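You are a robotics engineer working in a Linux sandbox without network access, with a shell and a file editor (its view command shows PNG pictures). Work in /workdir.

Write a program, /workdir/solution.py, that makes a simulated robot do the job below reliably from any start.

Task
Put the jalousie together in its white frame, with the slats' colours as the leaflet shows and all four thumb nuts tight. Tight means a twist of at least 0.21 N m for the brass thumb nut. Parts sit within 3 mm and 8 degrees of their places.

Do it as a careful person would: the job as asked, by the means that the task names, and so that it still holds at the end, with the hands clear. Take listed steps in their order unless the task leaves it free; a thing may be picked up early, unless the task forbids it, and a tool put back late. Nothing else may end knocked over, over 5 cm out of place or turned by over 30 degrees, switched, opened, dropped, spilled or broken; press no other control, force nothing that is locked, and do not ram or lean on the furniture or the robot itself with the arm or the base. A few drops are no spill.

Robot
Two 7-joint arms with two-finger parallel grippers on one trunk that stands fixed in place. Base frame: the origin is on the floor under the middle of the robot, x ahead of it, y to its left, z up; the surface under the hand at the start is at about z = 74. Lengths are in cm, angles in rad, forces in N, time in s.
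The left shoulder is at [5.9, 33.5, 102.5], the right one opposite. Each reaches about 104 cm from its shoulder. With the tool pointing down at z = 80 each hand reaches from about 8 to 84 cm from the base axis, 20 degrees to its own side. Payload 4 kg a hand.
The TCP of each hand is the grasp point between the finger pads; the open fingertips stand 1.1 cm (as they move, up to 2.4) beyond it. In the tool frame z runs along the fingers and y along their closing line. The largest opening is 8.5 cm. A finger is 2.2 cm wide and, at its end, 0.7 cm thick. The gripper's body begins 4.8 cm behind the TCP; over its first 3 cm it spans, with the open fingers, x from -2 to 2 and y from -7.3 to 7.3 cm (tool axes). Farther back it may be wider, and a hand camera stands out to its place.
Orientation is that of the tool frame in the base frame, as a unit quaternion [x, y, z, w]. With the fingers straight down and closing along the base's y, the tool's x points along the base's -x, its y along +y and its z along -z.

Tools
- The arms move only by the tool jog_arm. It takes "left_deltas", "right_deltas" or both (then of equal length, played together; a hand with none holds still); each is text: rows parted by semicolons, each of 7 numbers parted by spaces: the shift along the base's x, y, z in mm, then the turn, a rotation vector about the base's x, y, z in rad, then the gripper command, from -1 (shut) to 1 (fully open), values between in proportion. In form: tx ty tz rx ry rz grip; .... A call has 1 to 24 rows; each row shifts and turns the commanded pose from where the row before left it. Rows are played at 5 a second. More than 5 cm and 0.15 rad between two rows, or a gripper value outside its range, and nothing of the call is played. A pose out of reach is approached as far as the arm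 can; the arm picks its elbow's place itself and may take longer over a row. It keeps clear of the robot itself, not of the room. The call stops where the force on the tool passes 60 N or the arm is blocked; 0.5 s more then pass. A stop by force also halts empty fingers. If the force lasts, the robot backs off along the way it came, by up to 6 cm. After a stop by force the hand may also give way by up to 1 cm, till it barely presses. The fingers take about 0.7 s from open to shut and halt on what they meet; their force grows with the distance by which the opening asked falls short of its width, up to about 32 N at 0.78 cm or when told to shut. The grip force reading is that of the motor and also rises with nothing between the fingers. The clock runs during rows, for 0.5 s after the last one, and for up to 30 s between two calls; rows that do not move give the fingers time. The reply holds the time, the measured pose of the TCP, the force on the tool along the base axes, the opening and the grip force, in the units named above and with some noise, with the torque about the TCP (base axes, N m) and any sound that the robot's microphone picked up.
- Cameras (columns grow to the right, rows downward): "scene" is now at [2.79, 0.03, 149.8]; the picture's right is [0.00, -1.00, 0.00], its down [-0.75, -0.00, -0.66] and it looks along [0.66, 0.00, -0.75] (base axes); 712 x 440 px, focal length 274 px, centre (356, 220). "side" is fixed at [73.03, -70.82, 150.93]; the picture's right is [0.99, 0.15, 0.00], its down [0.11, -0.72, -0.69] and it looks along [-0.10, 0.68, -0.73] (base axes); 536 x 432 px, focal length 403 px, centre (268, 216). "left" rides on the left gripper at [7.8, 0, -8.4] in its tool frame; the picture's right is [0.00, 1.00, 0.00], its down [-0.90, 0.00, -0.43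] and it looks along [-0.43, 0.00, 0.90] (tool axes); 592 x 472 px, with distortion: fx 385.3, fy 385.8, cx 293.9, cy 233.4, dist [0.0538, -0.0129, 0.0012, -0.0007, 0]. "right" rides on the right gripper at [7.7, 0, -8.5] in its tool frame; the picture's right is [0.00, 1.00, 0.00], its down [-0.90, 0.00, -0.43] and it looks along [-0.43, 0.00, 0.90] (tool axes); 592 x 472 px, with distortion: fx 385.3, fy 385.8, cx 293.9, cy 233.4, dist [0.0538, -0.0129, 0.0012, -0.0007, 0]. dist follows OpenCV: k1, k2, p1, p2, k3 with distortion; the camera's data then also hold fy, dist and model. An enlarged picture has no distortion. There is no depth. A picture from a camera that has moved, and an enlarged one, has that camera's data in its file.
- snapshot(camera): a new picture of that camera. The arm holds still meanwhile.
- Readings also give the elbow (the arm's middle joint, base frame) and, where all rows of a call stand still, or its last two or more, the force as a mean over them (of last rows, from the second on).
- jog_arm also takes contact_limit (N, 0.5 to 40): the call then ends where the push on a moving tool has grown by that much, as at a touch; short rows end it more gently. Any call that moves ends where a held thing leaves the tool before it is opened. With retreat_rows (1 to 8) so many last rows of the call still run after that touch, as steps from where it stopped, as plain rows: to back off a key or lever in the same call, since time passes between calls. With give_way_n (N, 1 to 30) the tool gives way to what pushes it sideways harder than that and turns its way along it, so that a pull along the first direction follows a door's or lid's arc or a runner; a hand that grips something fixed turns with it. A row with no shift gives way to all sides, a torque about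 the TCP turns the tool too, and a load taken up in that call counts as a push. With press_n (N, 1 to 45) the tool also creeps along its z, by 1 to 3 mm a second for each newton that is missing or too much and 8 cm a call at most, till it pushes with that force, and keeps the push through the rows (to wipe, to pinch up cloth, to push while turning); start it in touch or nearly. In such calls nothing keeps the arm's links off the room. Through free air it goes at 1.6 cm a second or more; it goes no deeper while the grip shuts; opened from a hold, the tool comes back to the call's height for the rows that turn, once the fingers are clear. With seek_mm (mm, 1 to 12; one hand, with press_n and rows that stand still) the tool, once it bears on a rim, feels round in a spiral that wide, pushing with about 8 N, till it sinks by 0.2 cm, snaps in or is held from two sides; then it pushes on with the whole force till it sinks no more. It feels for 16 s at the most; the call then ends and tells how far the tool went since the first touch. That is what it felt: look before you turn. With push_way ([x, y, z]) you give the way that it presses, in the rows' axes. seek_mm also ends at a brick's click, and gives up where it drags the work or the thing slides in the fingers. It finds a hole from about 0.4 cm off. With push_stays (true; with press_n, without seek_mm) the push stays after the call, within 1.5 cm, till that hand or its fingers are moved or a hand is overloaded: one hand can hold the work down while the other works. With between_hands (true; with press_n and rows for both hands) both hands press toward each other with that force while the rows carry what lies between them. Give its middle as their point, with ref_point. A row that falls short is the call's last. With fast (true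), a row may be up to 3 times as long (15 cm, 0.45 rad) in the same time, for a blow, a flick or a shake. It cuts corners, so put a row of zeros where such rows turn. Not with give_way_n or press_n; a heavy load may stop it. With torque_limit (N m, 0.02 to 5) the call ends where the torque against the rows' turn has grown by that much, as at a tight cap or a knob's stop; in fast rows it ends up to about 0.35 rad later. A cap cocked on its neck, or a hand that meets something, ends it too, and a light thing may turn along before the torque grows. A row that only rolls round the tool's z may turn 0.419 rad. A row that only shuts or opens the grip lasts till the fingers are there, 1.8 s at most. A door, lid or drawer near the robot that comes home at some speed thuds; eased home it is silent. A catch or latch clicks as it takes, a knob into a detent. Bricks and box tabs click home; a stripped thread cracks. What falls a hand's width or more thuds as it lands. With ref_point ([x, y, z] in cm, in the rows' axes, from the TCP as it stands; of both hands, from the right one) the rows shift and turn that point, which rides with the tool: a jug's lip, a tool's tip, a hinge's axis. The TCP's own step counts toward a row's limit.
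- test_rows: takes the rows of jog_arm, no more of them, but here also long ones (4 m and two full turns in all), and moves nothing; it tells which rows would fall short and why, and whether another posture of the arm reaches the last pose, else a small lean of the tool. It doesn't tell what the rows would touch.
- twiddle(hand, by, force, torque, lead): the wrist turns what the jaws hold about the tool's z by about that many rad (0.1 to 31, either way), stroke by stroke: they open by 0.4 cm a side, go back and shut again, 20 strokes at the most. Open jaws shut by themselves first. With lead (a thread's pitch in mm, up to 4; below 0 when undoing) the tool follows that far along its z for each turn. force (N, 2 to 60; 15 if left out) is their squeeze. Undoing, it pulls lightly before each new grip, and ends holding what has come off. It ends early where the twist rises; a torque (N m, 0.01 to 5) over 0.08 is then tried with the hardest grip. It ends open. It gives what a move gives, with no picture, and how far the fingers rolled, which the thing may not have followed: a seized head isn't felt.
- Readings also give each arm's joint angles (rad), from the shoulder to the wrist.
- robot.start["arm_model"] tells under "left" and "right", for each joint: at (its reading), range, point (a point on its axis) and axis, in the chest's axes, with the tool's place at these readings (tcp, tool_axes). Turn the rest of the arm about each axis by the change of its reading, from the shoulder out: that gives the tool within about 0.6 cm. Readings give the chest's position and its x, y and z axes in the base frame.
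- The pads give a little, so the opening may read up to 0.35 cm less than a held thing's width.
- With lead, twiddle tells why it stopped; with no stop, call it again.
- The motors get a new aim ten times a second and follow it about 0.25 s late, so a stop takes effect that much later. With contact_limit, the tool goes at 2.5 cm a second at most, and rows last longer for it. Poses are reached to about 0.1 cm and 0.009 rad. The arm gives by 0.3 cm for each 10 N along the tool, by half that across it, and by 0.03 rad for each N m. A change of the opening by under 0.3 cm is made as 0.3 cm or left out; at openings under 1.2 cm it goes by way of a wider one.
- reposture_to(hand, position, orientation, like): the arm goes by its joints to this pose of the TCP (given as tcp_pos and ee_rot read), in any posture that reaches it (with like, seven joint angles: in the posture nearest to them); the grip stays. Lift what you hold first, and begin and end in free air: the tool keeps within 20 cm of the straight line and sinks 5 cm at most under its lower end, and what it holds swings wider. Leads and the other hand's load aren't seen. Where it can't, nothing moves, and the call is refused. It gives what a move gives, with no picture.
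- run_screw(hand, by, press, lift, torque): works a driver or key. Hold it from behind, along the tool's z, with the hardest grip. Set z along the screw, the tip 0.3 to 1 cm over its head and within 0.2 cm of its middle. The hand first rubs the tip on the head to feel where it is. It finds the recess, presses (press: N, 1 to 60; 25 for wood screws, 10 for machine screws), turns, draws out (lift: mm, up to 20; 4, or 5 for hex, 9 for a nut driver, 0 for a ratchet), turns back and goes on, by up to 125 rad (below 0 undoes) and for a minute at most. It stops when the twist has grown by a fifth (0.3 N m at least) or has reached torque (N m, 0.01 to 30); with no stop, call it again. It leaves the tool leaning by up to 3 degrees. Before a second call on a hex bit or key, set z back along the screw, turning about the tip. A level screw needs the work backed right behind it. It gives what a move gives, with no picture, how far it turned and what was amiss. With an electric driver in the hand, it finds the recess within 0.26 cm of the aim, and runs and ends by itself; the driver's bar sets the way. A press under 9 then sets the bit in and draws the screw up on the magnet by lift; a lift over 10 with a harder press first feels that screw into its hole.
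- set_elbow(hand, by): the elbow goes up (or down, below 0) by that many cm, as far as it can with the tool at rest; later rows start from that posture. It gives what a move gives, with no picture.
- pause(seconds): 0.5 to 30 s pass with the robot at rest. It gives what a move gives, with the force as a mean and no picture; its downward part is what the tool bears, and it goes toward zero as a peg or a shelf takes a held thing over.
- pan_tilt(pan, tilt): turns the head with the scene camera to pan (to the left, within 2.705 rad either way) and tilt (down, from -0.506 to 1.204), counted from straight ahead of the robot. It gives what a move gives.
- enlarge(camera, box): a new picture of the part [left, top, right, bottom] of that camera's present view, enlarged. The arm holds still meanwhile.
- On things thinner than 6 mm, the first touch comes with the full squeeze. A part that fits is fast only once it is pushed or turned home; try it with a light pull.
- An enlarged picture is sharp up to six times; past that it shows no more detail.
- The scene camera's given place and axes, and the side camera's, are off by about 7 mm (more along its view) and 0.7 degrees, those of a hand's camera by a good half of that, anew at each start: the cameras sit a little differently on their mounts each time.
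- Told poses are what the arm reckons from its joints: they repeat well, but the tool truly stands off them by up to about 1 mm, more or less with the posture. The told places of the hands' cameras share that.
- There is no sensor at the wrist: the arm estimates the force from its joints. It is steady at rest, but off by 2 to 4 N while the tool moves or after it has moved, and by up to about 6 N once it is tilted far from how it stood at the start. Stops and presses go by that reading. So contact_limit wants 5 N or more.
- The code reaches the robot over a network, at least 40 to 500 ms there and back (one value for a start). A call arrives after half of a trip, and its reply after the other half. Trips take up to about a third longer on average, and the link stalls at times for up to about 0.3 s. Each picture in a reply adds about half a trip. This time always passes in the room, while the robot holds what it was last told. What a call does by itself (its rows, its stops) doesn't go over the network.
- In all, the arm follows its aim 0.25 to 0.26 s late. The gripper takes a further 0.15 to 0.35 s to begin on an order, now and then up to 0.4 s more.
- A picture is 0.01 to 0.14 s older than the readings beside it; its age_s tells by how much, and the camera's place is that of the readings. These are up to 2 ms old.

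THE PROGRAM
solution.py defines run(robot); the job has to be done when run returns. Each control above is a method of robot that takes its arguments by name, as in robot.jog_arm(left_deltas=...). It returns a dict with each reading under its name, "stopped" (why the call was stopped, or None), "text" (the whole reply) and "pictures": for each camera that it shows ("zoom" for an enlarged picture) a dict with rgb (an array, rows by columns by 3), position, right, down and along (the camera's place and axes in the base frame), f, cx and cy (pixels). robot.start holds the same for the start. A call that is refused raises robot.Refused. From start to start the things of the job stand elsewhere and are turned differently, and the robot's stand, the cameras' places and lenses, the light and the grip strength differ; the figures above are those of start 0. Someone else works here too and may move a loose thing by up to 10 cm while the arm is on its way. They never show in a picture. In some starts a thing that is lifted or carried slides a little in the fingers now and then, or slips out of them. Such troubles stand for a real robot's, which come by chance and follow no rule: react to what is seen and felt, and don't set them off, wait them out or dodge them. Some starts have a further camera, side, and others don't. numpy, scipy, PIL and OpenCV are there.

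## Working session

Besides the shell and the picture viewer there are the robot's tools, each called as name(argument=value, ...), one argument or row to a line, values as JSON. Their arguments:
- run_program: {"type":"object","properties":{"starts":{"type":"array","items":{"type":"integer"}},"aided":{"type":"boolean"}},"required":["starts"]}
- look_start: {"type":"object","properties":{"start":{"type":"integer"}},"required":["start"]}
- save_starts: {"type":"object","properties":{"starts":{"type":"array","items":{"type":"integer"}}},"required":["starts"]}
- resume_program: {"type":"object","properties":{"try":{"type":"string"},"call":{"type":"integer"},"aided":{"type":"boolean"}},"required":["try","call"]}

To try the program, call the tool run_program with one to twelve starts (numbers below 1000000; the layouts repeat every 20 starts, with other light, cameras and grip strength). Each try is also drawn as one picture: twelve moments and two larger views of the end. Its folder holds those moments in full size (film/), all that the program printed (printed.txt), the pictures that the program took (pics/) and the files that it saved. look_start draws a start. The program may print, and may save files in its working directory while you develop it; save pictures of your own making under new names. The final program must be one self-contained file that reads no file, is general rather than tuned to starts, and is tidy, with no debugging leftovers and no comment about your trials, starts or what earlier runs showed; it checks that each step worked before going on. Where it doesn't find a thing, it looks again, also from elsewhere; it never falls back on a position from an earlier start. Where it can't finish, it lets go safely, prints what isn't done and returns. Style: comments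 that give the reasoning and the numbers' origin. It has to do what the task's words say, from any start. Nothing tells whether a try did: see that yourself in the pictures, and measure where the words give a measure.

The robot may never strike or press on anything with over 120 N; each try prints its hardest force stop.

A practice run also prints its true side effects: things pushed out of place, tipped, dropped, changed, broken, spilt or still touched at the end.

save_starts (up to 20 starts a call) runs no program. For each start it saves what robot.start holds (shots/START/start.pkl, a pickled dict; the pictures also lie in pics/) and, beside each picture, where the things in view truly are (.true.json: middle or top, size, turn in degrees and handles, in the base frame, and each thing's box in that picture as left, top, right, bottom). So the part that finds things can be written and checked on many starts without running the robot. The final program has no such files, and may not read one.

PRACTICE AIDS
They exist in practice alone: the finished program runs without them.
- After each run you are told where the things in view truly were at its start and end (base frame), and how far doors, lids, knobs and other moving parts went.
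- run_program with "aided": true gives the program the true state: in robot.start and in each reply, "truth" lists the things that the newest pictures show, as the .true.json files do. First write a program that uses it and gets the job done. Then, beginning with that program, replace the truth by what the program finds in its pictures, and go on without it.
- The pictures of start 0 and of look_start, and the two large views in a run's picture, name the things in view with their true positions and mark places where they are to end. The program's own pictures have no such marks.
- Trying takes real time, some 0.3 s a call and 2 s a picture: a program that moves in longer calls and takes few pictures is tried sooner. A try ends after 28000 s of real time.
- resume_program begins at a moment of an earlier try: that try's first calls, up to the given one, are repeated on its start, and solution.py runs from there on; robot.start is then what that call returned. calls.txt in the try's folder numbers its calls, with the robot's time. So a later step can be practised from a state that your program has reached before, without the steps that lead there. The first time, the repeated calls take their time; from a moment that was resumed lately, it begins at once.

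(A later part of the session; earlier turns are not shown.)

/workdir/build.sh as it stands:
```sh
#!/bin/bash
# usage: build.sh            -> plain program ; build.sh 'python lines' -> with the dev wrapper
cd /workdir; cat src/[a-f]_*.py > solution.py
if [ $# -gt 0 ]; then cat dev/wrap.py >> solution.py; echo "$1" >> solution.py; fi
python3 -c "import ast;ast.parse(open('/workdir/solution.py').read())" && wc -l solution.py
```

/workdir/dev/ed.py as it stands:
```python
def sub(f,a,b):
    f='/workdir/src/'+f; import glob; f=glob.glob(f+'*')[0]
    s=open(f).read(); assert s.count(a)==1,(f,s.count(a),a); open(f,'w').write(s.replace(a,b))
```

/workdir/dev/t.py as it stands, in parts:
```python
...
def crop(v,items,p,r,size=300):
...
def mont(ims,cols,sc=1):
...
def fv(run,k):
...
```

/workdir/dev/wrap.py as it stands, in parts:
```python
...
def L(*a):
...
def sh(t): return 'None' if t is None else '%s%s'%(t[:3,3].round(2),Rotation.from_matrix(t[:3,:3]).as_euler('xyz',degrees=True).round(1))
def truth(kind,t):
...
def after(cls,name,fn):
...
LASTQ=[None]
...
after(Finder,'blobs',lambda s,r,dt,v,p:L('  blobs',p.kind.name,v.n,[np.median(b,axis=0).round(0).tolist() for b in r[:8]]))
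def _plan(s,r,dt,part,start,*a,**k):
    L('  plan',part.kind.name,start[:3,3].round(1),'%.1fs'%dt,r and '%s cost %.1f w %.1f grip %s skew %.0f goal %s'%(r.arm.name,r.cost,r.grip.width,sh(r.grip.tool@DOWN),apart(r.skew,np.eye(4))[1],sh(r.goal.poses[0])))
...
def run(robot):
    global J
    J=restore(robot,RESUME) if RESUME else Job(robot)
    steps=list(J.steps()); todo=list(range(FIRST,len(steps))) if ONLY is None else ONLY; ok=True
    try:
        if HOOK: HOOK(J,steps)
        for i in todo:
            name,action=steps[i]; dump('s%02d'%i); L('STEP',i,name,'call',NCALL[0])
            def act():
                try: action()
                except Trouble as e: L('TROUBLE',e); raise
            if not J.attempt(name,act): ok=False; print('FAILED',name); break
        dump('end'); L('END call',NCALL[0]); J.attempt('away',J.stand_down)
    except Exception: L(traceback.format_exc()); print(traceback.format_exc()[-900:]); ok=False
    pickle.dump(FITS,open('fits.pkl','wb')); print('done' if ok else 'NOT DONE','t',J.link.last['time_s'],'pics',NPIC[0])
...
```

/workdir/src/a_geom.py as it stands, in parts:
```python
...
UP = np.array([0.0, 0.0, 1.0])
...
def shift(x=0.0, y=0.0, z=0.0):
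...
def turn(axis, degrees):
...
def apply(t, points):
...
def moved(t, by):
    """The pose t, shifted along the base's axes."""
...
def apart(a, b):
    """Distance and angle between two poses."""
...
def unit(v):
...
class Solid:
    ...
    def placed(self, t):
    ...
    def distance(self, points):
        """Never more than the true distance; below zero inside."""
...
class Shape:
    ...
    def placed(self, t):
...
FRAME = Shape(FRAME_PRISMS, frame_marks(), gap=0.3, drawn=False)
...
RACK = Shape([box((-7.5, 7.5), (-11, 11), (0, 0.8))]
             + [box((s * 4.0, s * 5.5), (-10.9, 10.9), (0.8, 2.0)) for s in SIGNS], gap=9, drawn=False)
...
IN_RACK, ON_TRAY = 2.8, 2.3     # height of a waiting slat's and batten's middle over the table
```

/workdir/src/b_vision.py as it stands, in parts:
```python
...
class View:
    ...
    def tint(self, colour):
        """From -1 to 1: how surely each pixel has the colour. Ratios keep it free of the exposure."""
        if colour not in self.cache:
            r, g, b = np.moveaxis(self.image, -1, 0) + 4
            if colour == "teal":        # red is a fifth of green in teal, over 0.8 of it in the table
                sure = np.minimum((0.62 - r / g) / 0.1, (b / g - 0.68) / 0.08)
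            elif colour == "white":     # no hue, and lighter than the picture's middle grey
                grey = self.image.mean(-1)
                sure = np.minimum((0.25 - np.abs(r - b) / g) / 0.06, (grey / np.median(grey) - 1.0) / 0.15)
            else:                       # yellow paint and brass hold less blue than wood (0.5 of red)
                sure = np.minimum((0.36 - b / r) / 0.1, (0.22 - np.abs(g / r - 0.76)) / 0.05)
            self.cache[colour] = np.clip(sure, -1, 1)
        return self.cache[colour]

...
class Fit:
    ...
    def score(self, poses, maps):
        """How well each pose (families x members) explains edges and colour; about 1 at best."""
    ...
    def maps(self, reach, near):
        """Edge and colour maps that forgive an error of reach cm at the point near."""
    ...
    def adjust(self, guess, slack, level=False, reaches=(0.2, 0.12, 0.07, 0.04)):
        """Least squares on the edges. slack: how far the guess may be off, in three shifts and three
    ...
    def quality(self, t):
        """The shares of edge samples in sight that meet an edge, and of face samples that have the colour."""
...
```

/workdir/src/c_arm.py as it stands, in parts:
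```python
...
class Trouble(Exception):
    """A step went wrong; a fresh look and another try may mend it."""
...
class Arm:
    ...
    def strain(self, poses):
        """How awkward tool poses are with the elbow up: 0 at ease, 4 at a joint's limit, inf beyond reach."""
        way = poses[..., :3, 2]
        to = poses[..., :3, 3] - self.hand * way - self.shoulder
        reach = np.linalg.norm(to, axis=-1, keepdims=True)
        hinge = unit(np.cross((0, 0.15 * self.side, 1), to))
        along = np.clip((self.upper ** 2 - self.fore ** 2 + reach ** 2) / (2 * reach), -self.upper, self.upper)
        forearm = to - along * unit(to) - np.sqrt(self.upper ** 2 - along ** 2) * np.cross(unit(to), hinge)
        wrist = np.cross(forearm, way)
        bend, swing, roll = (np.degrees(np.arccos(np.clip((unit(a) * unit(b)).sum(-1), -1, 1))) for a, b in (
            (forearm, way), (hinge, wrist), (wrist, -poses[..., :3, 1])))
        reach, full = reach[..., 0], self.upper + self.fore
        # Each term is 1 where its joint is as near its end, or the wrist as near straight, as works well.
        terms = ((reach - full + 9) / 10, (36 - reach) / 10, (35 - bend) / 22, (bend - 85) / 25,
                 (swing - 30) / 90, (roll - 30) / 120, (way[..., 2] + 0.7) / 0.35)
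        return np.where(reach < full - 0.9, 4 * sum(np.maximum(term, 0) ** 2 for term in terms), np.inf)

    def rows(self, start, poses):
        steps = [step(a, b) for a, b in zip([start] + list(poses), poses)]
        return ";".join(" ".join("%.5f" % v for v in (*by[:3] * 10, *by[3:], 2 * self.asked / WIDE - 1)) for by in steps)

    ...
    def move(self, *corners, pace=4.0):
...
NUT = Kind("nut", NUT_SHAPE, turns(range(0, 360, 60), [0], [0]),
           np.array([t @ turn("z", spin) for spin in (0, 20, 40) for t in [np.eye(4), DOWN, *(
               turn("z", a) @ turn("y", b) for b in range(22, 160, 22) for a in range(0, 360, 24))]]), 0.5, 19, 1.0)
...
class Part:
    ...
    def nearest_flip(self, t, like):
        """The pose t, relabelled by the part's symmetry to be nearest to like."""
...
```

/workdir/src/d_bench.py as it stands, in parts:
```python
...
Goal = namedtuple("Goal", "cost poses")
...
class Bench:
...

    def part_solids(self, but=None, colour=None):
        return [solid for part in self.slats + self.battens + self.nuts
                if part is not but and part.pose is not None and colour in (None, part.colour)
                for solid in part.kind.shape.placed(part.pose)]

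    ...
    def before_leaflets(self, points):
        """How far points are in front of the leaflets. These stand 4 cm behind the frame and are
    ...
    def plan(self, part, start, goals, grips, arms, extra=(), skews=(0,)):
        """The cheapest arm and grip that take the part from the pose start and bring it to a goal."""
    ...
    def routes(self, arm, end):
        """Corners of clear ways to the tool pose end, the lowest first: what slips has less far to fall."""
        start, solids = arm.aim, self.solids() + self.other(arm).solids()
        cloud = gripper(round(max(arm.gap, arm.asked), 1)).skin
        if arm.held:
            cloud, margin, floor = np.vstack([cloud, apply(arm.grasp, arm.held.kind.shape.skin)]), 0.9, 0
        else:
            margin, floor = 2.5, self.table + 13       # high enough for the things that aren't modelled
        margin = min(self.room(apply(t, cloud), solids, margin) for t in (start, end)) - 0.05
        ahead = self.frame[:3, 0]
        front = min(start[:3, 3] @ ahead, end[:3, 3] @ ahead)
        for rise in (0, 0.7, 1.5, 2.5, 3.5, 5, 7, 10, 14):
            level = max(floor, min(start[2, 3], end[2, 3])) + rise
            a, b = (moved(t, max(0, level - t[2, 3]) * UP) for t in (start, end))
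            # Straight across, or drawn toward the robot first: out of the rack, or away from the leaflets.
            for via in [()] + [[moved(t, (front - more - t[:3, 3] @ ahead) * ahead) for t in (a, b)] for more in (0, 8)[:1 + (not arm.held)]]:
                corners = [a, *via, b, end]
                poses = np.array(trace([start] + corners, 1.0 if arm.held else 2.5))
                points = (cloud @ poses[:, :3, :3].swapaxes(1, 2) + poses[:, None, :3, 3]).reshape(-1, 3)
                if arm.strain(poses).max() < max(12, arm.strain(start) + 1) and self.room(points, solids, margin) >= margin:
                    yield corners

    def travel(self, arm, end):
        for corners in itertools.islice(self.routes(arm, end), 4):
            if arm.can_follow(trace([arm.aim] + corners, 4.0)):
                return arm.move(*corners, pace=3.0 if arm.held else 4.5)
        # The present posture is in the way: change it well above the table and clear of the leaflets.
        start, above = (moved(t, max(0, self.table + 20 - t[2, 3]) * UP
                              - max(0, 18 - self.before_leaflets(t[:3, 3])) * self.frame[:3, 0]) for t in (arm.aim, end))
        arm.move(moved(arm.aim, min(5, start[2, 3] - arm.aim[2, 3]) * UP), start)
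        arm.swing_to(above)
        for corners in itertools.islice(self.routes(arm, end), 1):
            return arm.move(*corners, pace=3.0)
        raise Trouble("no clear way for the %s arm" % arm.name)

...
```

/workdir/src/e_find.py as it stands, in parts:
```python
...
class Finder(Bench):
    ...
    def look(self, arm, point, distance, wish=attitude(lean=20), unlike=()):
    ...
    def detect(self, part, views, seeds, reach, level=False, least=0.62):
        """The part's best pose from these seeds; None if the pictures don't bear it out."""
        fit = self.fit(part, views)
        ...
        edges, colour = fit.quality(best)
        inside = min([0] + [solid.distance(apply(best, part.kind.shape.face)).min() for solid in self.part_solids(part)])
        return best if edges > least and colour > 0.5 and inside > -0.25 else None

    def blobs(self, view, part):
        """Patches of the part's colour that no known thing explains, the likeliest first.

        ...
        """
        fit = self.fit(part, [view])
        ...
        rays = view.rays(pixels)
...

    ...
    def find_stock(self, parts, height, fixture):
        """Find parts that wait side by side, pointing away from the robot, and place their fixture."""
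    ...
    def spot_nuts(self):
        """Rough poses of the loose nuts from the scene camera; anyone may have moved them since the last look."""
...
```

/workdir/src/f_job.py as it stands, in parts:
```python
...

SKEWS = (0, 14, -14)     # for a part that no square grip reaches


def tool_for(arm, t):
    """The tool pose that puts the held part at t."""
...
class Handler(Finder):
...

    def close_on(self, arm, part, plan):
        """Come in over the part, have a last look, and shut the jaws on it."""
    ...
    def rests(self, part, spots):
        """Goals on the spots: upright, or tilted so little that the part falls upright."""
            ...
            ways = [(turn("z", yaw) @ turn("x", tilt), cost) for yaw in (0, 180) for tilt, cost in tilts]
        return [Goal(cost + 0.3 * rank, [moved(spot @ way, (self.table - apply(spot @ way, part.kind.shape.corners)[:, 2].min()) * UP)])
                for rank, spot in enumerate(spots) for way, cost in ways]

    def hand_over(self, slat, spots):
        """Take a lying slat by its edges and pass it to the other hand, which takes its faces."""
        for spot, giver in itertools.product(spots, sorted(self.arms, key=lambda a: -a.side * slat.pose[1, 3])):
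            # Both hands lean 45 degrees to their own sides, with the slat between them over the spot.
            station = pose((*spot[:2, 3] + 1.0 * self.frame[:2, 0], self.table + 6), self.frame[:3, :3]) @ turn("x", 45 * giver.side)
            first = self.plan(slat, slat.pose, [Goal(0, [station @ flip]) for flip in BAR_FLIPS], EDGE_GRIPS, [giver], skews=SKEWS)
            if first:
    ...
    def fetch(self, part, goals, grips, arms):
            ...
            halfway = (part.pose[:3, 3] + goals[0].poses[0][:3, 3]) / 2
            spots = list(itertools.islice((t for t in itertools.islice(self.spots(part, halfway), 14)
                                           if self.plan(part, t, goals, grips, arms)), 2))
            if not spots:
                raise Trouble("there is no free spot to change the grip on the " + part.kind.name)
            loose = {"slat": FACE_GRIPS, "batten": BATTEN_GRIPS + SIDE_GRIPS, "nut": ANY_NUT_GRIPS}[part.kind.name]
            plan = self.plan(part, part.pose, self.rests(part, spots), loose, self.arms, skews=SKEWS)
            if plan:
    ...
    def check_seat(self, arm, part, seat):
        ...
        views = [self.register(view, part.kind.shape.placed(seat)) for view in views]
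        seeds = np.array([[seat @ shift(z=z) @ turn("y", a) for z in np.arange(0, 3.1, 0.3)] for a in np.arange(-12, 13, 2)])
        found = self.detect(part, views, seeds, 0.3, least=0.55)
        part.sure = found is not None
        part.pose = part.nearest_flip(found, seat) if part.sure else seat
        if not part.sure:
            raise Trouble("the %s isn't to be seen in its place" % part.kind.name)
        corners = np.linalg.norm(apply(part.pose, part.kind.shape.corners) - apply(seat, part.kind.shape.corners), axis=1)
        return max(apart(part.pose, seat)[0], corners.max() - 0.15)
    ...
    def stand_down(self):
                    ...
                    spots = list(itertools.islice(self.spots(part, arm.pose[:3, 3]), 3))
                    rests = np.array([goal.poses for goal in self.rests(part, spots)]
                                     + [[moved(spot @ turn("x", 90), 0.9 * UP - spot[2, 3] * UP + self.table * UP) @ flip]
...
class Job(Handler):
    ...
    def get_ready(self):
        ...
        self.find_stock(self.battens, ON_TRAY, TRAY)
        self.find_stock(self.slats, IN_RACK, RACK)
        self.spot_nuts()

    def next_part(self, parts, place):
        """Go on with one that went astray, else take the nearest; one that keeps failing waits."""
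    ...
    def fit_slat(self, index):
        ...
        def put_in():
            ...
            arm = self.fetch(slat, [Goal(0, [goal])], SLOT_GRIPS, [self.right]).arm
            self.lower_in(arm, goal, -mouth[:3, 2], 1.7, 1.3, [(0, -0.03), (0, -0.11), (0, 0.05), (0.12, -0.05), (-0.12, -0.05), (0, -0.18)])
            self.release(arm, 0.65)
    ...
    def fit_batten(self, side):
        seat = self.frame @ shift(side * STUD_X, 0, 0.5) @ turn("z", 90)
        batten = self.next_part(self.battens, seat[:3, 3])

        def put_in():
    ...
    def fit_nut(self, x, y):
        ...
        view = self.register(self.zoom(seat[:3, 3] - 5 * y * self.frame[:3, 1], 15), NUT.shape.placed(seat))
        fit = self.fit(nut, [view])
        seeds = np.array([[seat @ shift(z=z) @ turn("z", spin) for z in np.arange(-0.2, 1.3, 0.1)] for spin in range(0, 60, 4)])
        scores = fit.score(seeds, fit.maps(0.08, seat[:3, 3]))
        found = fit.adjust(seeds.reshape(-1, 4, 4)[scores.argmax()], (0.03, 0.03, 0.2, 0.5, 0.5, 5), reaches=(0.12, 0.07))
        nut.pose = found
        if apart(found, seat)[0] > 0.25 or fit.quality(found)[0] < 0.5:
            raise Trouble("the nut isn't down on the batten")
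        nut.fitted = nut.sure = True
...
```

```bash
cd /workdir && python3 - <<'EOF'
exec(open('dev/ed.py').read())
sub('b_',"""            else:                       # yellow paint and brass hold less blue than wood (0.5 of red)
                sure = np.minimum((0.36 - b / r) / 0.1, (0.22 - np.abs(g / r - 0.76)) / 0.05)""",
"""            else:                       # blue is 0.55 red - 18 in the wood, 0.4 red - 40 in paint and brass
                red = np.maximum(r, g / 0.8)    # as it would be if it weren't clipped
                sure = np.minimum((0.5 * red - 33 - b) / 10, (0.24 - np.abs(g / r - 0.77)) / 0.05)""")
sub('b_',"Ratios keep it free of the exposure.","The rules hold at any exposure.")
sub('c_',"terms = ((reach - full + 9) / 10,","terms = ((reach - full + 9) / 7.5,")
sub('c_',"""    def rows(self, start, poses):""","""    def raised(self, t, level):
        \"\"\"The pose t at no less than this height; a stretched arm has to draw in as it rises.\"\"\"
        t = moved(t, max(0, level - t[2, 3]) * UP)
        inward = unit((self.shoulder - t[:3, 3]) * (1, 1, 0))
        ways = np.array([moved(t, distance * inward) for distance in np.arange(0, 6, 0.5)])
        return ways[np.isfinite(self.strain(ways)).argmax()]

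    def rows(self, start, poses):""")
sub('d_',"a, b = (moved(t, max(0, level - t[2, 3]) * UP) for t in (start, end))","a, b = arm.raised(start, level), arm.raised(end, level)")
sub('d_',"""        start, above = (moved(t, max(0, self.table + 20 - t[2, 3]) * UP
                              - max(0, 18 - self.before_leaflets(t[:3, 3])) * self.frame[:3, 0]) for t in (arm.aim, end))
        arm.move(moved(arm.aim, min(5, start[2, 3] - arm.aim[2, 3]) * UP), start)""",
"""        start, above = (arm.raised(moved(t, -max(0, 18 - self.before_leaflets(t[:3, 3])) * self.frame[:3, 0]),
                                   self.table + 20) for t in (arm.aim, end))
        arm.move(arm.raised(arm.aim, min(arm.aim[2, 3] + 5, start[2, 3])), start)""")
sub('d_',"""    def part_solids(self, but=None, colour=None):
        return [solid for part in self.slats + self.battens + self.nuts
                if part is not but and part.pose is not None and colour in (None, part.colour)
""","""    def part_solids(self, but=None, colour=None, sure=False):
        return [solid for part in self.slats + self.battens + self.nuts
                if part is not but and part.pose is not None and colour in (None, part.colour) and part.sure >= sure
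""")
sub('e_',"""        inside = min([0] + [solid.distance(apply(best, part.kind.shape.face)).min() for solid in self.part_solids(part)])
""","""        # Two things can't be in one place, but a mere guess doesn't count against a close look.
        others = self.part_solids(part, sure=part.kind is not NUT)
        inside = min([0] + [solid.distance(apply(best, part.kind.shape.face)).min() for solid in others])
""")
sub('f_',"""        self.find_stock(self.slats, IN_RACK, RACK)
        self.spot_nuts()
""","""        self.find_stock(self.slats, IN_RACK, RACK)
""")
sub('f_',"""        batten = self.next_part(self.battens, seat[:3, 3])
""","""        self.spot_nuts()        # they may lie in the fingers' way
        batten = self.next_part(self.battens, seat[:3, 3])
""")
sub('f_',"""            spots = list(itertools.islice((t for t in itertools.islice(self.spots(part, halfway), 14)
                                           if self.plan(part, t, goals, grips, arms)), 2))
""","""            onward = [(self.plan(part, t, goals, grips, arms), t) for t in itertools.islice(self.spots(part, halfway), 10)]
            spots = sorted([(plan.cost + 0.2 * rank, t) for rank, (plan, t) in enumerate(onward) if plan], key=lambda spot: spot[0])[:3]
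""")
sub('f_',"""        return [Goal(cost + 0.3 * rank, [moved(spot @ way, (self.table - apply(spot @ way, part.kind.shape.corners)[:, 2].min()) * UP)])
                for rank, spot in enumerate(spots) for way, cost in ways]""",
"""        return [Goal(cost + price, [moved(spot @ way, (self.table - apply(spot @ way, part.kind.shape.corners)[:, 2].min()) * UP)])
                for price, spot in spots for way, cost in ways]""")
sub('f_',"for spot, giver in itertools.product(spots,","for (_, spot), giver in itertools.product(spots,")
sub('f_',"rests = np.array([goal.poses for goal in self.rests(part, spots)]","rests = np.array([goal.poses for goal in self.rests(part, list(enumerate(spots)))]")
sub('f_',"self.rests(part, spots), loose, self.arms, skews=SKEWS)","self.rests(part, spots), loose, self.arms, skews=self.skews(part))")
sub('f_',"EDGE_GRIPS, [giver], skews=SKEWS)","EDGE_GRIPS, [giver], skews=self.skews(slat))")
sub('f_',"SKEWS = (0, 14, -14)     # for a part that no square grip reaches\n\n\n","")
sub('f_',"""    def close_on(self, arm, part, plan):""","""    def skews(self, part):
        \"\"\"The angles by which the jaws may come askew. A part in a slot or comb would jam there.\"\"\"
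        points = apply(part.pose, part.kind.shape.skin)
        captive = min(solid.distance(points).min() for solid in self.fixtures + FRAME.placed(self.frame)) < -0.3
        return (0,) if captive else (0, 14, -14)

    def close_on(self, arm, part, plan):""")
# seat check
sub('f_',"""        seeds = np.array([[seat @ shift(z=z) @ turn("y", a) for z in np.arange(0, 3.1, 0.3)] for a in np.arange(-12, 13, 2)])
        found = self.detect(part, views, seeds, 0.3, least=0.55)
        part.sure = found is not None
        part.pose = part.nearest_flip(found, seat) if part.sure else seat
        if not part.sure:
            raise Trouble("the %s isn't to be seen in its place" % part.kind.name)
""","""        # In its guides a bar can only hang too high, at one end or both.
        hangs = [[seat @ shift(z=z) @ turn("y", a) for z in np.arange(0, 3.3, 0.15)] for a in np.arange(-14, 15)]
        part.pose = self.best_of(part, views, np.array(hangs), (0.03, 0.05, 0.2, 1.0, 1.5, 0.3))
        part.sure = part.pose is not None
        if not part.sure:
            part.last_place = seat[:3, 3]
            raise Trouble("the %s isn't to be seen in its place" % part.kind.name)
""")
sub('e_',"""    def blobs(self, view, part):""","""    def best_of(self, part, views, poses, slack):
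        \"\"\"Which of a few possible poses (families x members) the part has, refined; None if it has none.\"\"\"
        fit = self.fit(part, views)
        scores = fit.score(poses, fit.maps(0.1, poses[0, 0, :3, 3]))
        found = fit.adjust(poses.reshape(-1, 4, 4)[scores.argmax()], slack, reaches=(0.12, 0.07, 0.04))
        return found if min(fit.quality(found)) > 0.55 else None

    def blobs(self, view, part):""")
sub('f_',"""        fit = self.fit(nut, [view])
        seeds = np.array([[seat @ shift(z=z) @ turn("z", spin) for z in np.arange(-0.2, 1.3, 0.1)] for spin in range(0, 60, 4)])
        scores = fit.score(seeds, fit.maps(0.08, seat[:3, 3]))
        found = fit.adjust(seeds.reshape(-1, 4, 4)[scores.argmax()], (0.03, 0.03, 0.2, 0.5, 0.5, 5), reaches=(0.12, 0.07))
        nut.pose = found
        if apart(found, seat)[0] > 0.25 or fit.quality(found)[0] < 0.5:
""","""        heights = [[seat @ shift(z=z) @ turn("z", spin) for z in np.arange(-0.2, 1.3, 0.1)] for spin in range(0, 60, 4)]
        nut.pose = self.best_of(nut, [view], np.array(heights), (0.03, 0.03, 0.2, 0.5, 0.5, 5))
        if nut.pose is None or apart(nut.pose, seat)[0] > 0.25:
""")
sub('f_',"[(0, -0.03), (0, -0.11), (0, 0.05), (0.12, -0.05), (-0.12, -0.05), (0, -0.18)]","[(-0.06, -0.03), (-0.17, -0.05), (0.05, -0.05), (-0.06, -0.11), (-0.06, 0.05), (-0.06, -0.18)]")
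EOF
cat >> dev/wrap.py <<'EOF'
after(Finder,'best_of',lambda s,r,dt,part,*a,**k:L('  best_of',part.kind.name,sh(r),LASTQ[0],'%.1fs'%dt,truth(part.kind.name,r)))
EOF
sed -i "s/^def _plan(s,r,dt,part,start,\*a,\*\*k):/def _plan(s,r,dt,part,start,*a,**k):\n    if start is not part.pose and dt<0.5: return/" dev/wrap.py
./build.sh 'ONLY=[0,1,9,10,11]; Job.attempt=once'
```

```text
1767 solution.py
```

run_program(
  starts=[1,0,19],
  aided=true,
)

```text
start 1: the program ran to its end; ended at 159 s after 90 calls; force stops 0; side effects: none; picture: runs/014_start1/film.png
truly, at the start (base frame, cm): jalousie slat middle [65.5, 32.7, 76.8], turned -90.0 degrees; jalousie slat middle [65.5, 21.9, 76.8], turned -90.0 degrees; jalousie slat middle [65.5, 30.0, 76.8], turned -90.0 degrees; jalousie slat middle [65.5, 19.2, 76.8], turned -90.0 degrees; jalousie slat middle [65.5, 27.2, 76.8], turned -90.0 degrees; jalousie slat middle [65.5, 16.4, 76.8], turned -90.0 degrees; jalousie slat middle [65.5, 24.6, 76.8], turned -90.0 degrees; jalousie slat middle [65.5, 13.8, 76.8], turned -90.0 degrees; cover batten middle [62.2, -27.0, 76.3], turned 0.0 degrees; cover batten middle [62.2, -32.8, 76.3], turned 0.0 degrees; brass thumb nut middle [48.4, -37.4, 74.9], turned -176.0 degrees; brass thumb nut middle [46.5, -46.4, 74.9], turned 152.0 degrees; brass thumb nut middle [60.0, -47.4, 74.9], turned 87.0 degrees; brass thumb nut middle [62.7, -40.2, 75.7], turned 25.0 degrees; jalousie frame middle [64.0, -5.5, 77.3], turned -90.0 degrees; jalousie leaflet middle [86.9, 15.7, 87.3], turned -90.0 degrees
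truly, at the end (base frame, cm): jalousie slat middle [65.5, 32.7, 76.8], turned -90.0 degrees; jalousie slat middle [65.5, 21.9, 76.8], turned -90.0 degrees; jalousie slat middle [65.5, 30.0, 76.8], turned -90.0 degrees; jalousie slat middle [65.5, 19.2, 76.8], turned -90.0 degrees; jalousie slat middle [65.5, 27.2, 76.8], turned -90.0 degrees; jalousie slat middle [65.5, 16.4, 76.8], turned -90.0 degrees; jalousie slat middle [65.5, 24.6, 76.8], turned -90.0 degrees; jalousie slat middle [64.0, -15.0, 76.3], turned -90.0 degrees; cover batten middle [62.2, -27.0, 76.3], turned 0.0 degrees; cover batten middle [62.2, -32.8, 76.3], turned 0.0 degrees; brass thumb nut middle [48.4, -37.4, 74.9], turned -176.0 degrees; brass thumb nut middle [46.5, -46.4, 74.9], turned 152.0 degrees; brass thumb nut middle [60.0, -47.4, 74.9], turned 87.0 degrees; brass thumb nut middle [62.7, -40.2, 75.7], turned 25.0 degrees; jalousie frame middle [64.0, -5.5, 77.3], turned -90.0 degrees; sorbet maker leaflet middle [87.1, -26.7, 87.3], turned 90.0 degrees
 "solution.py", line 1536, in fit_batten
    self.fit_bar(batten, seat, put_in)
    ~~~~~~~~~~~~^^^^^^^^^^^^^^^^^^^^^^
  File "solution.py", line 1491, in fit_bar
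    arm = self.right if guided else put_in()
                                    ~~~~~~^^
  File "solution.py", line 1529, in put_in
    plan = self.fetch(batten, goals, BATTEN_GRIPS, self.arms)
  File "solution.py", line 1337, in fetch
    self.take(part, plan)
    ~~~~~~~~~^^^^^^^^^^^^
  File "solution.py", line 1270, in take
    self.close_on(plan.arm, part, plan)
    ~~~~~~~~~~~~~^^^^^^^^^^^^^^^^^^^^^^
  File "solution.py", line 1680, in new
    t0=time.process_time(); r=old(self,*a,**k); fn(self,r,time.process_time()-t0,*a,**k); return r
                              ~~~^^^^^^^^^^^^^
  File "solution.py", line 1238, in close_on
    raise Trouble("the %s has moved" % part.kind.name)
<run_path>.Trouble: the batten has moved

NOT DONE t 158.1 pics 25

start 0: the program ran to its end; ended at 193 s after 101 calls; force stops 0; side effects: none; picture: runs/014_start0/film.png
truly, at the start (base frame, cm): jalousie slat middle [75.5, 37.7, 76.8], turned -90.0 degrees; jalousie slat middle [75.5, 26.9, 76.8], turned -90.0 degrees; jalousie slat middle [75.5, 35.0, 76.8], turned -90.0 degrees; jalousie slat middle [75.5, 24.1, 76.8], turned -90.0 degrees; jalousie slat middle [75.5, 32.2, 76.8], turned -90.0 degrees; jalousie slat middle [75.5, 21.4, 76.8], turned -90.0 degrees; jalousie slat middle [75.5, 29.6, 76.8], turned -90.0 degrees; jalousie slat middle [75.5, 18.8, 76.8], turned -90.0 degrees; cover batten middle [72.2, -22.0, 76.3], turned 0.0 degrees; cover batten middle [72.2, -27.8, 76.3], turned 0.0 degrees; brass thumb nut middle [58.8, 4.9, 74.9], turned 52.0 degrees; brass thumb nut middle [67.0, -39.7, 75.2], turned 26.0 degrees; brass thumb nut middle [72.5, -41.4, 74.9], turned -28.0 degrees; brass thumb nut middle [74.7, -32.9, 75.7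], turned 105.0 degrees; jalousie frame middle [74.0, -0.5, 77.3], turned -90.0 degrees; peg cap middle [63.0, -47.7, 75.8], turned -90.0 degrees
truly, at the end (base frame, cm): jalousie slat middle [75.5, 37.7, 76.8], turned -90.0 degrees; jalousie slat middle [75.5, 26.9, 76.8], turned -90.0 degrees; jalousie slat middle [75.5, 35.0, 76.8], turned -90.0 degrees; jalousie slat middle [75.5, 24.1, 76.8], turned -90.0 degrees; jalousie slat middle [75.5, 32.2, 76.8], turned -90.0 degrees; jalousie slat middle [75.5, 21.4, 76.8], turned -90.0 degrees; jalousie slat middle [75.5, 29.6, 76.8], turned -90.0 degrees; jalousie slat middle [74.0, -10.0, 76.3], turned 90.0 degrees; cover batten middle [72.2, -22.0, 76.3], turned 0.0 degrees; cover batten middle [72.2, -27.8, 76.3], turned 0.0 degrees; brass thumb nut middle [58.8, 4.9, 74.9], turned 52.0 degrees; brass thumb nut middle [67.0, -39.7, 75.2], turned 26.0 degrees; brass thumb nut middle [72.5, -41.4, 74.9], turned -28.0 degrees; brass thumb nut middle [74.7, -32.9, 75.7], turned 105.0 degrees; jalousie frame middle [74.0, -0.5, 77.3], turned -90.0 degrees; sorbet maker leaflet middle [97.1, -21.7, 87.3], turned 90.0 degrees
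t): ok=False; print('FAILED',name); break
           ~~~~~~~~~^^^^^^^^^^
  File "solution.py", line 1765, in once
    a(); return True
    ~^^
  File "solution.py", line 1757, in act
    try: action()
         ~~~~~~^^
  File "solution.py", line 1516, in fit_slat
    self.fit_bar(slat, mouth @ shift(z=-2.39), put_in)
    ~~~~~~~~~~~~^^^^^^^^^^^^^^^^^^^^^^^^^^^^^^^^^^^^^^
  File "solution.py", line 1495, in fit_bar
    if self.check_seat(arm, part, seat) < 0.22:     # the task allows 3 mm
       ~~~~~~~~~~~~~~~^^^^^^^^^^^^^^^^^
  File "solution.py", line 1680, in new
    t0=time.process_time(); r=old(self,*a,**k); fn(self,r,time.process_time()-t0,*a,**k); return r
                              ~~~^^^^^^^^^^^^^
  File "solution.py", line 1404, in check_seat
    raise Trouble("the %s isn't to be seen in its place" % part.kind.name)
<run_path>.Trouble: the slat isn't to be seen in its place

NOT DONE t 191.4 pics 24

start 19: the program ran to its end; ended at 373 s after 209 calls; force stops 0; side effects: wjalousie nut4 is still touched; picture: runs/014_start19/film.png
truly, at the start (base frame, cm): jalousie slat middle [55.5, 32.6, 76.8], turned -90.0 degrees; jalousie slat middle [55.5, 21.8, 76.8], turned -90.0 degrees; jalousie slat middle [55.5, 29.9, 76.8], turned -90.0 degrees; jalousie slat middle [55.5, 19.1, 76.8], turned -90.0 degrees; jalousie slat middle [55.5, 27.2, 76.8], turned -90.0 degrees; jalousie slat middle [55.5, 16.4, 76.8], turned -90.0 degrees; jalousie slat middle [55.5, 24.5, 76.8], turned -90.0 degrees; jalousie slat middle [55.5, 13.7, 76.8], turned -90.0 degrees; cover batten middle [52.2, -27.0, 76.3], turned 0.0 degrees; cover batten middle [52.2, -32.8, 76.3], turned 0.0 degrees; brass thumb nut middle [41.4, -13.3, 74.9],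 turned 68.0 degrees; brass thumb nut middle [38.0, -40.1, 74.9], turned -175.0 degrees; brass thumb nut middle [47.9, -42.8, 75.7], turned 135.0 degrees; brass thumb nut middle [55.8, -37.6, 75.7], turned -37.0 degrees; jalousie frame middle [54.0, -5.5, 77.3], turned -90.0 degrees; jalousie leaflet middle [76.9, 15.7, 87.3], turned -90.0 degrees
truly, at the end (base frame, cm): jalousie slat middle [55.5, 32.6, 76.8], turned -90.0 degrees; jalousie slat middle [55.5, 21.8, 76.8], turned -90.0 degrees; jalousie slat middle [55.5, 29.9, 76.8], turned -90.0 degrees; jalousie slat middle [55.5, 19.1, 76.8], turned -90.0 degrees; jalousie slat middle [55.5, 27.2, 76.8], turned -90.0 degrees; jalousie slat middle [55.5, 16.4, 76.8], turned -90.0 degrees; jalousie slat middle [55.5, 24.5, 76.8], turned -90.0 degrees; jalousie slat middle [53.8, -15.1, 76.3], turned -90.0 degrees; cover batten middle [61.2, -5.6, 78.8], turned 90.0 degrees; cover batten middle [46.5, -5.5, 78.8], turned 90.0 degrees; brass thumb nut middle [41.4, -13.3, 74.9], turned 68.0 degrees; brass thumb nut middle [38.0, -40.1, 74.9], turned -175.0 degrees; brass thumb nut middle [47.9, -42.8, 75.7], turned 135.0 degrees; brass thumb nut middle [61.3, 6.8, 80.7], turned 33.0 degrees; jalousie frame middle [53.9, -5.6, 77.3], turned -90.0 degrees; jalousie leaflet middle [76.9, 15.7, 87.3], turned -90.0 degrees
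5),
                       torque_limit=0.4 if gentle else 0.25)
  File "solution.py", line 1717, in play
    r=_pl(s,poses,**k)
  File "solution.py", line 625, in play
    reply = self.link.call("jog_arm", **{self.name + "_deltas": self.rows(self.aim, batch)}, **options)
  File "solution.py", line 1680, in new
    t0=time.process_time(); r=old(self,*a,**k); fn(self,r,time.process_time()-t0,*a,**k); return r
                              ~~~^^^^^^^^^^^^^
  File "solution.py", line 695, in call
    self.last = {**self.last, **getattr(self.robot, control)(**arguments)}
                                ~~~~~~~~~~~~~~~~~~~~~~~~~~~~^^^^^^^^^^^^^
    return self._answer()
           ~~~~~~~~~~~~^^
Refused: row 1 steps farther than a row can; nothing moved

NOT DONE t 373.0 pics 43
```

```bash
cd /workdir && sed -i 's/print(traceback.format_exc()\[-900:\])/print(traceback.format_exc().strip().split("\\n")[-1][:200])/' dev/wrap.py; cat > sl.sh <<'EOF'
#!/bin/bash
# usage: sl.sh run t0 t1 [width] : compact log between two times
awk -v a=$2 -v b=$3 '$1+0>=a && $1+0<=b && /^ *[0-9]/' /workdir/runs/$1/log.txt | grep -v "${5:-register\|frame_in}" | sed 's/ q \[[^]]*\]//; s/err \[[^]]*\] F/F/; s/  */ /g; s/stopped in row/row/; s/; the commanded.*//; s/the force on the tool changed by as much as was asked/touch/; s/\[ /[/g' | cut -c1-${4:-150}
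EOF
chmod +x sl.sh; ./sl.sh 014_start1 145 200; echo; ./sl.sh 014_start0 185 200; echo; ./sl.sh 014_start19 140 400 | grep -v "nut None"
```

```text
 146.2 blobs nut 24 [[63.0, -40.0, 76.0], [48.0, -37.0, 75.0], [60.0, -47.0, 75.0], [47.0, -47.0, 75.0], [69.0, -54.0, 75.0]]
 146.2 detect nut [62.02 -39.79 76.37][0.1 -0.8 114.4] (26, [24], [0.87, 0.94]) 1.1s TRUE [62.7, -40.2, 75.7] yaw 25.0 tilt 0 err [-0.68 0.41 0.67]
 146.2 detect nut None (27, [24], [0.9, 0.94]) 1.1s 
 146.2 detect nut [48.22 -37.38 74.9 ][-0.8 -0.3 33.3] (28, [24], [0.9, 0.89]) 1.1s TRUE [48.4, -37.4, 74.9] yaw -176.0 tilt 0 err [-0.18 0.02 -0. ]
 146.2 detect nut None (29, [24], [0.93, 0.88]) 1.1s 
 146.2 detect nut [59.93 -47.37 74.79][-0.1 0.5 176.5] (30, [24], [0.94, 0.84]) 1.2s TRUE [60.0, -47.4, 74.9] yaw 87.0 tilt 0 err [-0.07 0.03 -0.11]
 146.2 detect nut None (31, [24], [0.96, 0.8]) 1.1s 
 146.2 detect nut [46.38 -46.29 74.83][-0.2 0.2 1.7] (32, [24], [1.0, 0.89]) 1.0s TRUE [46.5, -46.4, 74.9] yaw 152.0 tilt 0 err [-0.12 0.11 -0.07]
 146.2 plan batten [62.2 -27.1 76.3] 0.1s right cost 4.0 w 2.8 grip [-0.22 0. 1.72][-0. -10. 0.] skew 0 goal [71.33 -5.54 80.04][-4. 0. 90.]
 158.1 detect batten [60.73 -27.04 76.27][0. 0. -0.] (33, [25], [1.0, 1.0]) 0.4s TRUE [62.2, -27.0, 76.3] yaw 0.0 tilt 0 err [-1.47 -0.04 -0.03]
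 158.1 TROUBLE the batten has moved
 158.1 Traceback (most recent call last):

 186.3 feel right short 0.03 F [0.5 3.9 4.7] TRUE [74.0, -11.6, 78.6] yaw 90.0 tilt 36 err [-0.07 0.04 0.09]
 191.4 best_of slat None (26, [23, 24], [0.85, 0.47]) 0.3s 
 191.4 TROUBLE the slat isn't to be seen in its place
 191.4 Traceback (most recent call last):

 143.0 blobs nut 24 [[48.0, -42.0, 76.0], [56.0, -37.0, 76.0], [38.0, -40.0, 75.0], [61.0, -54.0, 75.0]]
 143.0 detect nut [47.55 -42.46 75.91][0.3 0.7 -75. ] (26, [24], [0.95, 0.9]) 1.1s TRUE [47.9, -42.8, 75.7] yaw 135.0 tilt 0 err [-0.35 0.34 0.21]
 143.0 detect nut [55.54 -37.32 75.92][0.2 0.4 172.7] (28, [24], [0.82, 0.94]) 1.0s TRUE [55.8, -37.6, 75.7] yaw -37.0 tilt 0 err [-0.26 0.28 0.22]
 143.0 detect nut [37.81 -39.9 74.88][-0.1 0.2 -26. ] (30, [24], [0.98, 0.83]) 1.1s TRUE [38.0, -40.1, 74.9] yaw -175.0 tilt 0 err [-0.19 0.2 -0.02]
 143.0 blobs nut 25 [[41.0, -13.0, 75.0]]
 143.0 detect nut [41.47 -13.24 74.55][-0.4 -0.7 37.5] (33, [25], [0.94, 0.86]) 1.1s TRUE [41.4, -13.3, 74.9] yaw 68.0 tilt 0 err [0.07 0.06 -0.35]
 143.0 plan batten [52.1 -26.9 76.3] 0.1s right cost 2.2 w 2.8 grip [0. 0. 1.64][-0. 0. 0.] skew 0 goal [61.33 -5.42 79.46][0. 0. 89.9]
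 155.8 detect batten [52.23 -26.9 76.26][0.2 -0. -0.1] (34, [26], [1.0, 1.0]) 0.4s TRUE [52.2, -27.0, 76.3] yaw 0.0 tilt 0 err [0.03 0.1 -0.04]
 163.4 feel right short -0.08 F [-0.3 -1.1 1.4] 
 164.7 held right gap 2.8 31.8 TRUE [52.2, -26.9, 76.3] yaw 0.0 tilt 0 err [0.03 -0.01 -0.04]
 166.3 feel right short -0.02 F [0.9 0. -0.4] TRUE [52.2, -26.9, 77.5] yaw 0.0 tilt 0 err [-0.02 0.02 -0. ]
 172.4 gauge [-0.1 0.03 0.01 0.05 1.01 -0.24] (37, [27, 28], [0.97, 0.94]) TRUE [61.3, -5.5, 82.9] yaw 90.0 tilt 0 err [-0.13 0.09 -0.1 ]
 180.5 feel right short 0.01 F [-0.2 -0.1 -0.1] TRUE [61.4, -5.6, 79.5] yaw 90.0 tilt 1 err [-0.16 0.11 -0.03]
 184.4 best_of batten [61.24 -5.44 78.78][1.3 0.1 89.8] (40, [29, 30], [1.0, 1.0]) 0.2s TRUE [61.3, -5.5, 78.8] yaw 90.0 tilt 0 err [-0.06 0.06 -0.02]
 184.4 seat off 0.09
 184.4 STEP 10 the near batten call 90
 190.6 blobs nut 31 [[48.0, -42.0, 76.0], [55.0, -37.0, 76.0], [39.0, -40.0, 75.0], [59.0, -54.0, 75.0]]
 190.6 detect nut [47.26 -42.18 76.38][-1. 0.1 -134.9] (41, [31], [0.94, 0.9]) 0.8s TRUE [47.9, -42.8, 75.7] yaw 135.0 tilt 0 err [-0.64 0.62 0.68]
 190.6 detect nut [37.97 -40.07 74.57][-0.3 -0. 34.4] (44, [31], [0.94, 0.83]) 0.8s TRUE [38.0, -40.1, 74.9] yaw -175.0 tilt 0 err [-0.03 0.03 -0.33]
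 190.6 blobs nut 32 [[41.0, -13.0, 75.0]]
 190.6 detect nut [41.37 -13.21 74.73][-0. -0.6 37.5] (47, [32], [0.94, 0.86]) 1.0s TRUE [41.4, -13.3, 74.9] yaw 68.0 tilt 0 err [-0.03 0.09 -0.17]
 190.6 blobs nut 33 []
 190.6 plan batten [52.1 -32.7 76.3] 0.1s right cost 2.1 w 2.8 grip [0. 0. 1.64][-0. 0. 0.] skew 0 goal [46.53 -5.4 79.46][0. 0. 89.9]
 201.6 detect batten [52.27 -32.71 76.27][0. 0.1 -0.1] (49, [34], [1.0, 1.0]) 0.4s TRUE [52.2, -32.8, 76.3] yaw 0.0 tilt 0 err [0.07 0.09 -0.03]
 209.2 feel right short -0.09 F [0.3 -0.1 -0.2] 
 210.7 held right gap 2.8 31.7 TRUE [52.2, -32.7, 76.3] yaw 0.0 tilt 0 err [0.07 0.01 -0.03]
 212.3 feel right short 0.03 F [-0.3 -0.3 -2.5] TRUE [52.2, -32.8, 77.5] yaw 0.0 tilt 0 err [0.12 0.05 -0.05]
 217.7 gauge [-0.08 -0.03 -0.13 0.14 1.25 -0.21] (52, [35, 36], [1.0, 0.96]) TRUE [46.5, -5.5, 82.9] yaw 90.0 tilt 0 err [-0.08 0.1 -0.2 ]
 225.7 feel right short -0.02 F [-0.4 -0.4 -0.5] TRUE [46.6, -5.4, 79.6] yaw 90.0 tilt 1 err [-0.11 0.05 -0.16]
 229.8 best_of batten [46.42 -5.35 78.89][2.4 -0. 89.9] (55, [37, 38], [0.76, 1.0]) 0.2s TRUE [46.5, -5.4, 78.8] yaw 90.0 tilt 0 err [-0.08 0.05 0.09]
 229.8 seat off 0.19
 229.8 STEP 11 the far left nut call 116
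 235.7 blobs nut 39 [[48.0, -42.0, 76.0], [56.0, -37.0, 76.0], [38.0, -40.0, 75.0], [59.0, -54.0, 75.0]]
 235.7 detect nut [47.37 -42.29 76.19][0.6 0.7 -15.1] (56, [39], [0.96, 0.9]) 1.2s TRUE [47.9, -42.8, 75.7] yaw 135.0 tilt 0 err [-0.53 0.51 0.49]
 235.7 detect nut [55.53 -37.32 75.93][-0.2 -0. -7.3] (58, [39], [0.82, 0.94]) 0.8s TRUE [55.8, -37.6, 75.7] yaw -37.0 tilt 0 err [-0.27 0.28 0.23]
 235.7 detect nut [37.75 -39.83 75.01][-0.1 0.3 -25.9] (60, [39], [0.96, 0.83]) 1.0s TRUE [38.0, -40.1, 74.9] yaw -175.0 tilt 0 err [-0.25 0.27 0.11]
 235.7 detect nut [36.92 -38.93 76.63][-0.4 2.5 -26. ] (61, [39], [0.89, 0.83]) 1.0s TRUE [38.0, -40.1, 74.9] yaw -175.0 tilt 0 err [-1.08 1.17 1.73]
 248.4 detect nut [55.83 -37.51 75.71][-0.8 0.5 -67. ] (62, [40, 41], [0.99, 0.92]) 2.1s TRUE [55.8, -37.6, 75.7] yaw -37.0 tilt 0 err [0.03 0.09 0.01
 248.4 plan nut [55.8 -37.5 75.7] 0.2s right cost 5.2 w 2.5 grip [-0.63 0. 2.09][-0. -20. -0.] skew 0 goal [61.35 6.98 80.86][0. 0. 59.9]
 254.9 detect nut [55.77 -37.48 75.72][0.8 0.3 53. ] (63, [42], [1.0, 0.91]) 0.3s TRUE [55.8, -37.6, 75.7] yaw -37.0 tilt 0 err [-0.03 0.12 0.02]
 262.3 feel right short 0.00 F [-0.9 -0.1 -1.1] 
 263.8 held right gap 2.88 31.7 TRUE [55.8, -37.5, 75.7] yaw -37.0 tilt 0 err [-0.04 0.03 0.02]
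 265.4 feel right short 0.07 F [-0.6 0.3 -2.6] TRUE [55.8, -37.6, 76.8] yaw -37.0 tilt 0 err [0.02 0.07 -0.01]
 271.3 gauge [-0.09 0.12 0.02 -0.18 -0.19 -0.23] (65, [43], [0.95, 0.66]) TRUE [61.3, 6.9, 83.2] yaw -30.0 tilt 1 err [-0.11 0.15 0.03]
 277.7 feel right short 0.21 F [-0.4 0.9 2. ] TRUE [61.4, 6.9, 80.9] yaw -30.0 tilt 0 err [-0.07 0.12 0.07]
 280.0 stroke 8 True T [0.18 -0.23 0.16] F [1.1 0.5 2.2] gap 2.88 32.0 TRUE [61.3, 6.8, 80.9] yaw -90.0 tilt 0 err [-
 287.6 stroke 8 True T [0.15 -0.2 0.07] F [3. 2.2 0.9] gap 2.88 30.3 TRUE [61.3, 6.8, 80.9] yaw -150.0 tilt 0 err [
 295.3 stroke 8 True T [0.27 -0.47 0.11] F [1.5 0.3 -0.2] gap 2.88 31.1 TRUE [61.3, 6.8, 80.9] yaw 149.0 tilt 0 err [-
 302.1 stroke 8 True T [0.33 -0.36 0.05] F [3.1 0.5 -1. ] gap 2.88 30.4 TRUE [61.3, 6.8, 80.9] yaw 90.0 tilt 0 err [-0
 309.6 stroke 8 True T [0.26 -0.28 0.33] F [2.2 1.2 -0.1] gap 2.88 30.7 TRUE [61.3, 6.8, 80.8] yaw 29.0 tilt 0 err [-0
 317.3 stroke 8 True T [0.11 -0.21 -0.02] F [2.2 2.1 0.5] gap 2.88 30.6 TRUE [61.3, 6.8, 80.8] yaw -31.0 tilt 0 err [-
 325.8 stroke 8 True T [0.03 -0.11 0.16] F [2.5 1.9 -1.2] gap 2.88 30.8 TRUE [61.3, 6.8, 80.8] yaw -92.0 tilt 0 err [-
 332.9 stroke 8 True T [0.33 -0.34 0.02] F [2.3 -1.1 -0.6] gap 2.88 30.6 TRUE [61.3, 6.8, 80.8] yaw -152.0 tilt 0 err [
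 340.2 stroke 8 True T [0.14 -0.07 0.26] F [2. 0.7 2.2] gap 2.88 31.0 TRUE [61.3, 6.8, 80.8] yaw 148.0 tilt 0 err [-
 347.1 stroke 8 True T [-0.11 -0.49 0.08] F [2.1 2.8 -1. ] gap 2.88 30.4 TRUE [61.3, 6.8, 80.7] yaw 88.0 tilt 0 err [-0
 355.3 STOP row 7 (right hand): the torque grew by the amount asked
 355.3 stroke 8 False T [-0.04 -0.29 -0.04] F [-1. 0.8 -0.6] gap 2.88 30.8 TRUE [61.3, 6.8, 80.7] yaw 44.0 tilt 0 err [-0
 356.7 still T [-0.06 -0.28 -0.06] F [-1.6 0. -0.5] gap 2.88
 359.6 still T [-0.04 -0.26 -0.03] F [-1.7 -0.1 -0.7] gap 3.68
 364.2 stroke 8 True T [0.22 -0.12 -0.1 ] F [1.3 -2.2 0.1] gap 2.88 31.1 TRUE [61.3, 6.8, 80.7] yaw 33.0 tilt 0 err [-0
 365.5 still T [0.19 -0.14 -0.11] F [1.2 -2. 0. ] gap 2.88
 368.2 still T [0. -0.23 0.03] F [-1.3 -0.5 -0.2] gap 3.68
 373.0 Traceback (most recent call last):
```

```bash
cd /workdir && python3 -c "
exec(open('dev/t.py').read())
ims=[]
for k in (62,63,65):
    vs,sh,t=fv('014_start19',k)
    ims+=[crop(v,[(sh,t)],t[:3,3],3,350) for v in vs]
for k in (62,63,65):
    vs,sh,t=fv('014_start19',k)
    ims+=[crop(v,[],t[:3,3],3,350) for v in vs]
mont(ims,4)"; grep -n "nut\|yaw" runs/00[6-9]*/solution.py | grep -i "yaw\|att" | head -12 | cut -c1-220
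```

```text
runs/006_start1/solution.py:9:def ori(yaw=0,lean=0,roll=0): return Rz(yaw)@Rx(roll)@Ry(-lean)@R0
runs/006_start1/solution.py:87:    for t in L: print('   TRUTH',t['name'],t['centre'],t['yaw'],t['tilt'],t['foot_top_z'])
runs/006_start1/solution.py:102:    def P(yaw): return (A-Rz(yaw)@[.8,0,0],ori(yaw,L))
runs/006_start1/solution.py:106:        r=b.r; p,R=b.pose(h); print(tag,r['time_s'],'yaw %.1f'%np.degrees(np.arctan2(R[0,1],-R[1,1])),'F',r[h+'_ft_force'],'T',r[h+'_torque'],r[h+'_finger_gap'],r[h+'_gripper_force'],r['st
runs/007_start1/solution.py:9:def ori(yaw=0,lean=0,roll=0): return Rz(yaw)@Rx(roll)@Ry(-lean)@R0
runs/007_start1/solution.py:87:    for t in L: print('   TRUTH',t['name'],t['centre'],t['yaw'],t['tilt'],t['foot_top_z'])
runs/007_start1/solution.py:102:    def P(yaw): return (A-Rz(yaw)@[.7,0,0],ori(yaw,L))
runs/007_start1/solution.py:112:        print(k,'yaw %.1f %.1f'%(y1,Y()),'Tz',r[h+'_torque'][2],r2[h+'_torque'][2],'dF',(np.array(r[h+'_ft_force'])-r2[h+'_ft_force']).round(1),'gap',r[h+'_finger_gap'],t['yaw'],t['centre'
runs/008_start1/solution.py:9:def ori(yaw=0,lean=0,roll=0): return Rz(yaw)@Rx(roll)@Ry(-lean)@R0
runs/008_start1/solution.py:87:    for t in L: print('   TRUTH',t['name'],t['centre'],t['yaw'],t['tilt'],t['foot_top_z'])
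runs/008_start1/solution.py:102:    def P(yaw): return (A-Rz(yaw)@[.7,0,0],ori(yaw,L))
runs/008_start1/solution.py:117:            print(k,'yaw %.1f %.1f'%(y1,Y()),'Tz',r[h+'_torque'][2],'dT %.2f'%dT,'dF',(np.array(r[h+'_ft_force'])-r2[h+'_ft_force']).round(1),'gap',r[h+'_finger_gap'],t['yaw'],t['centre'][
```

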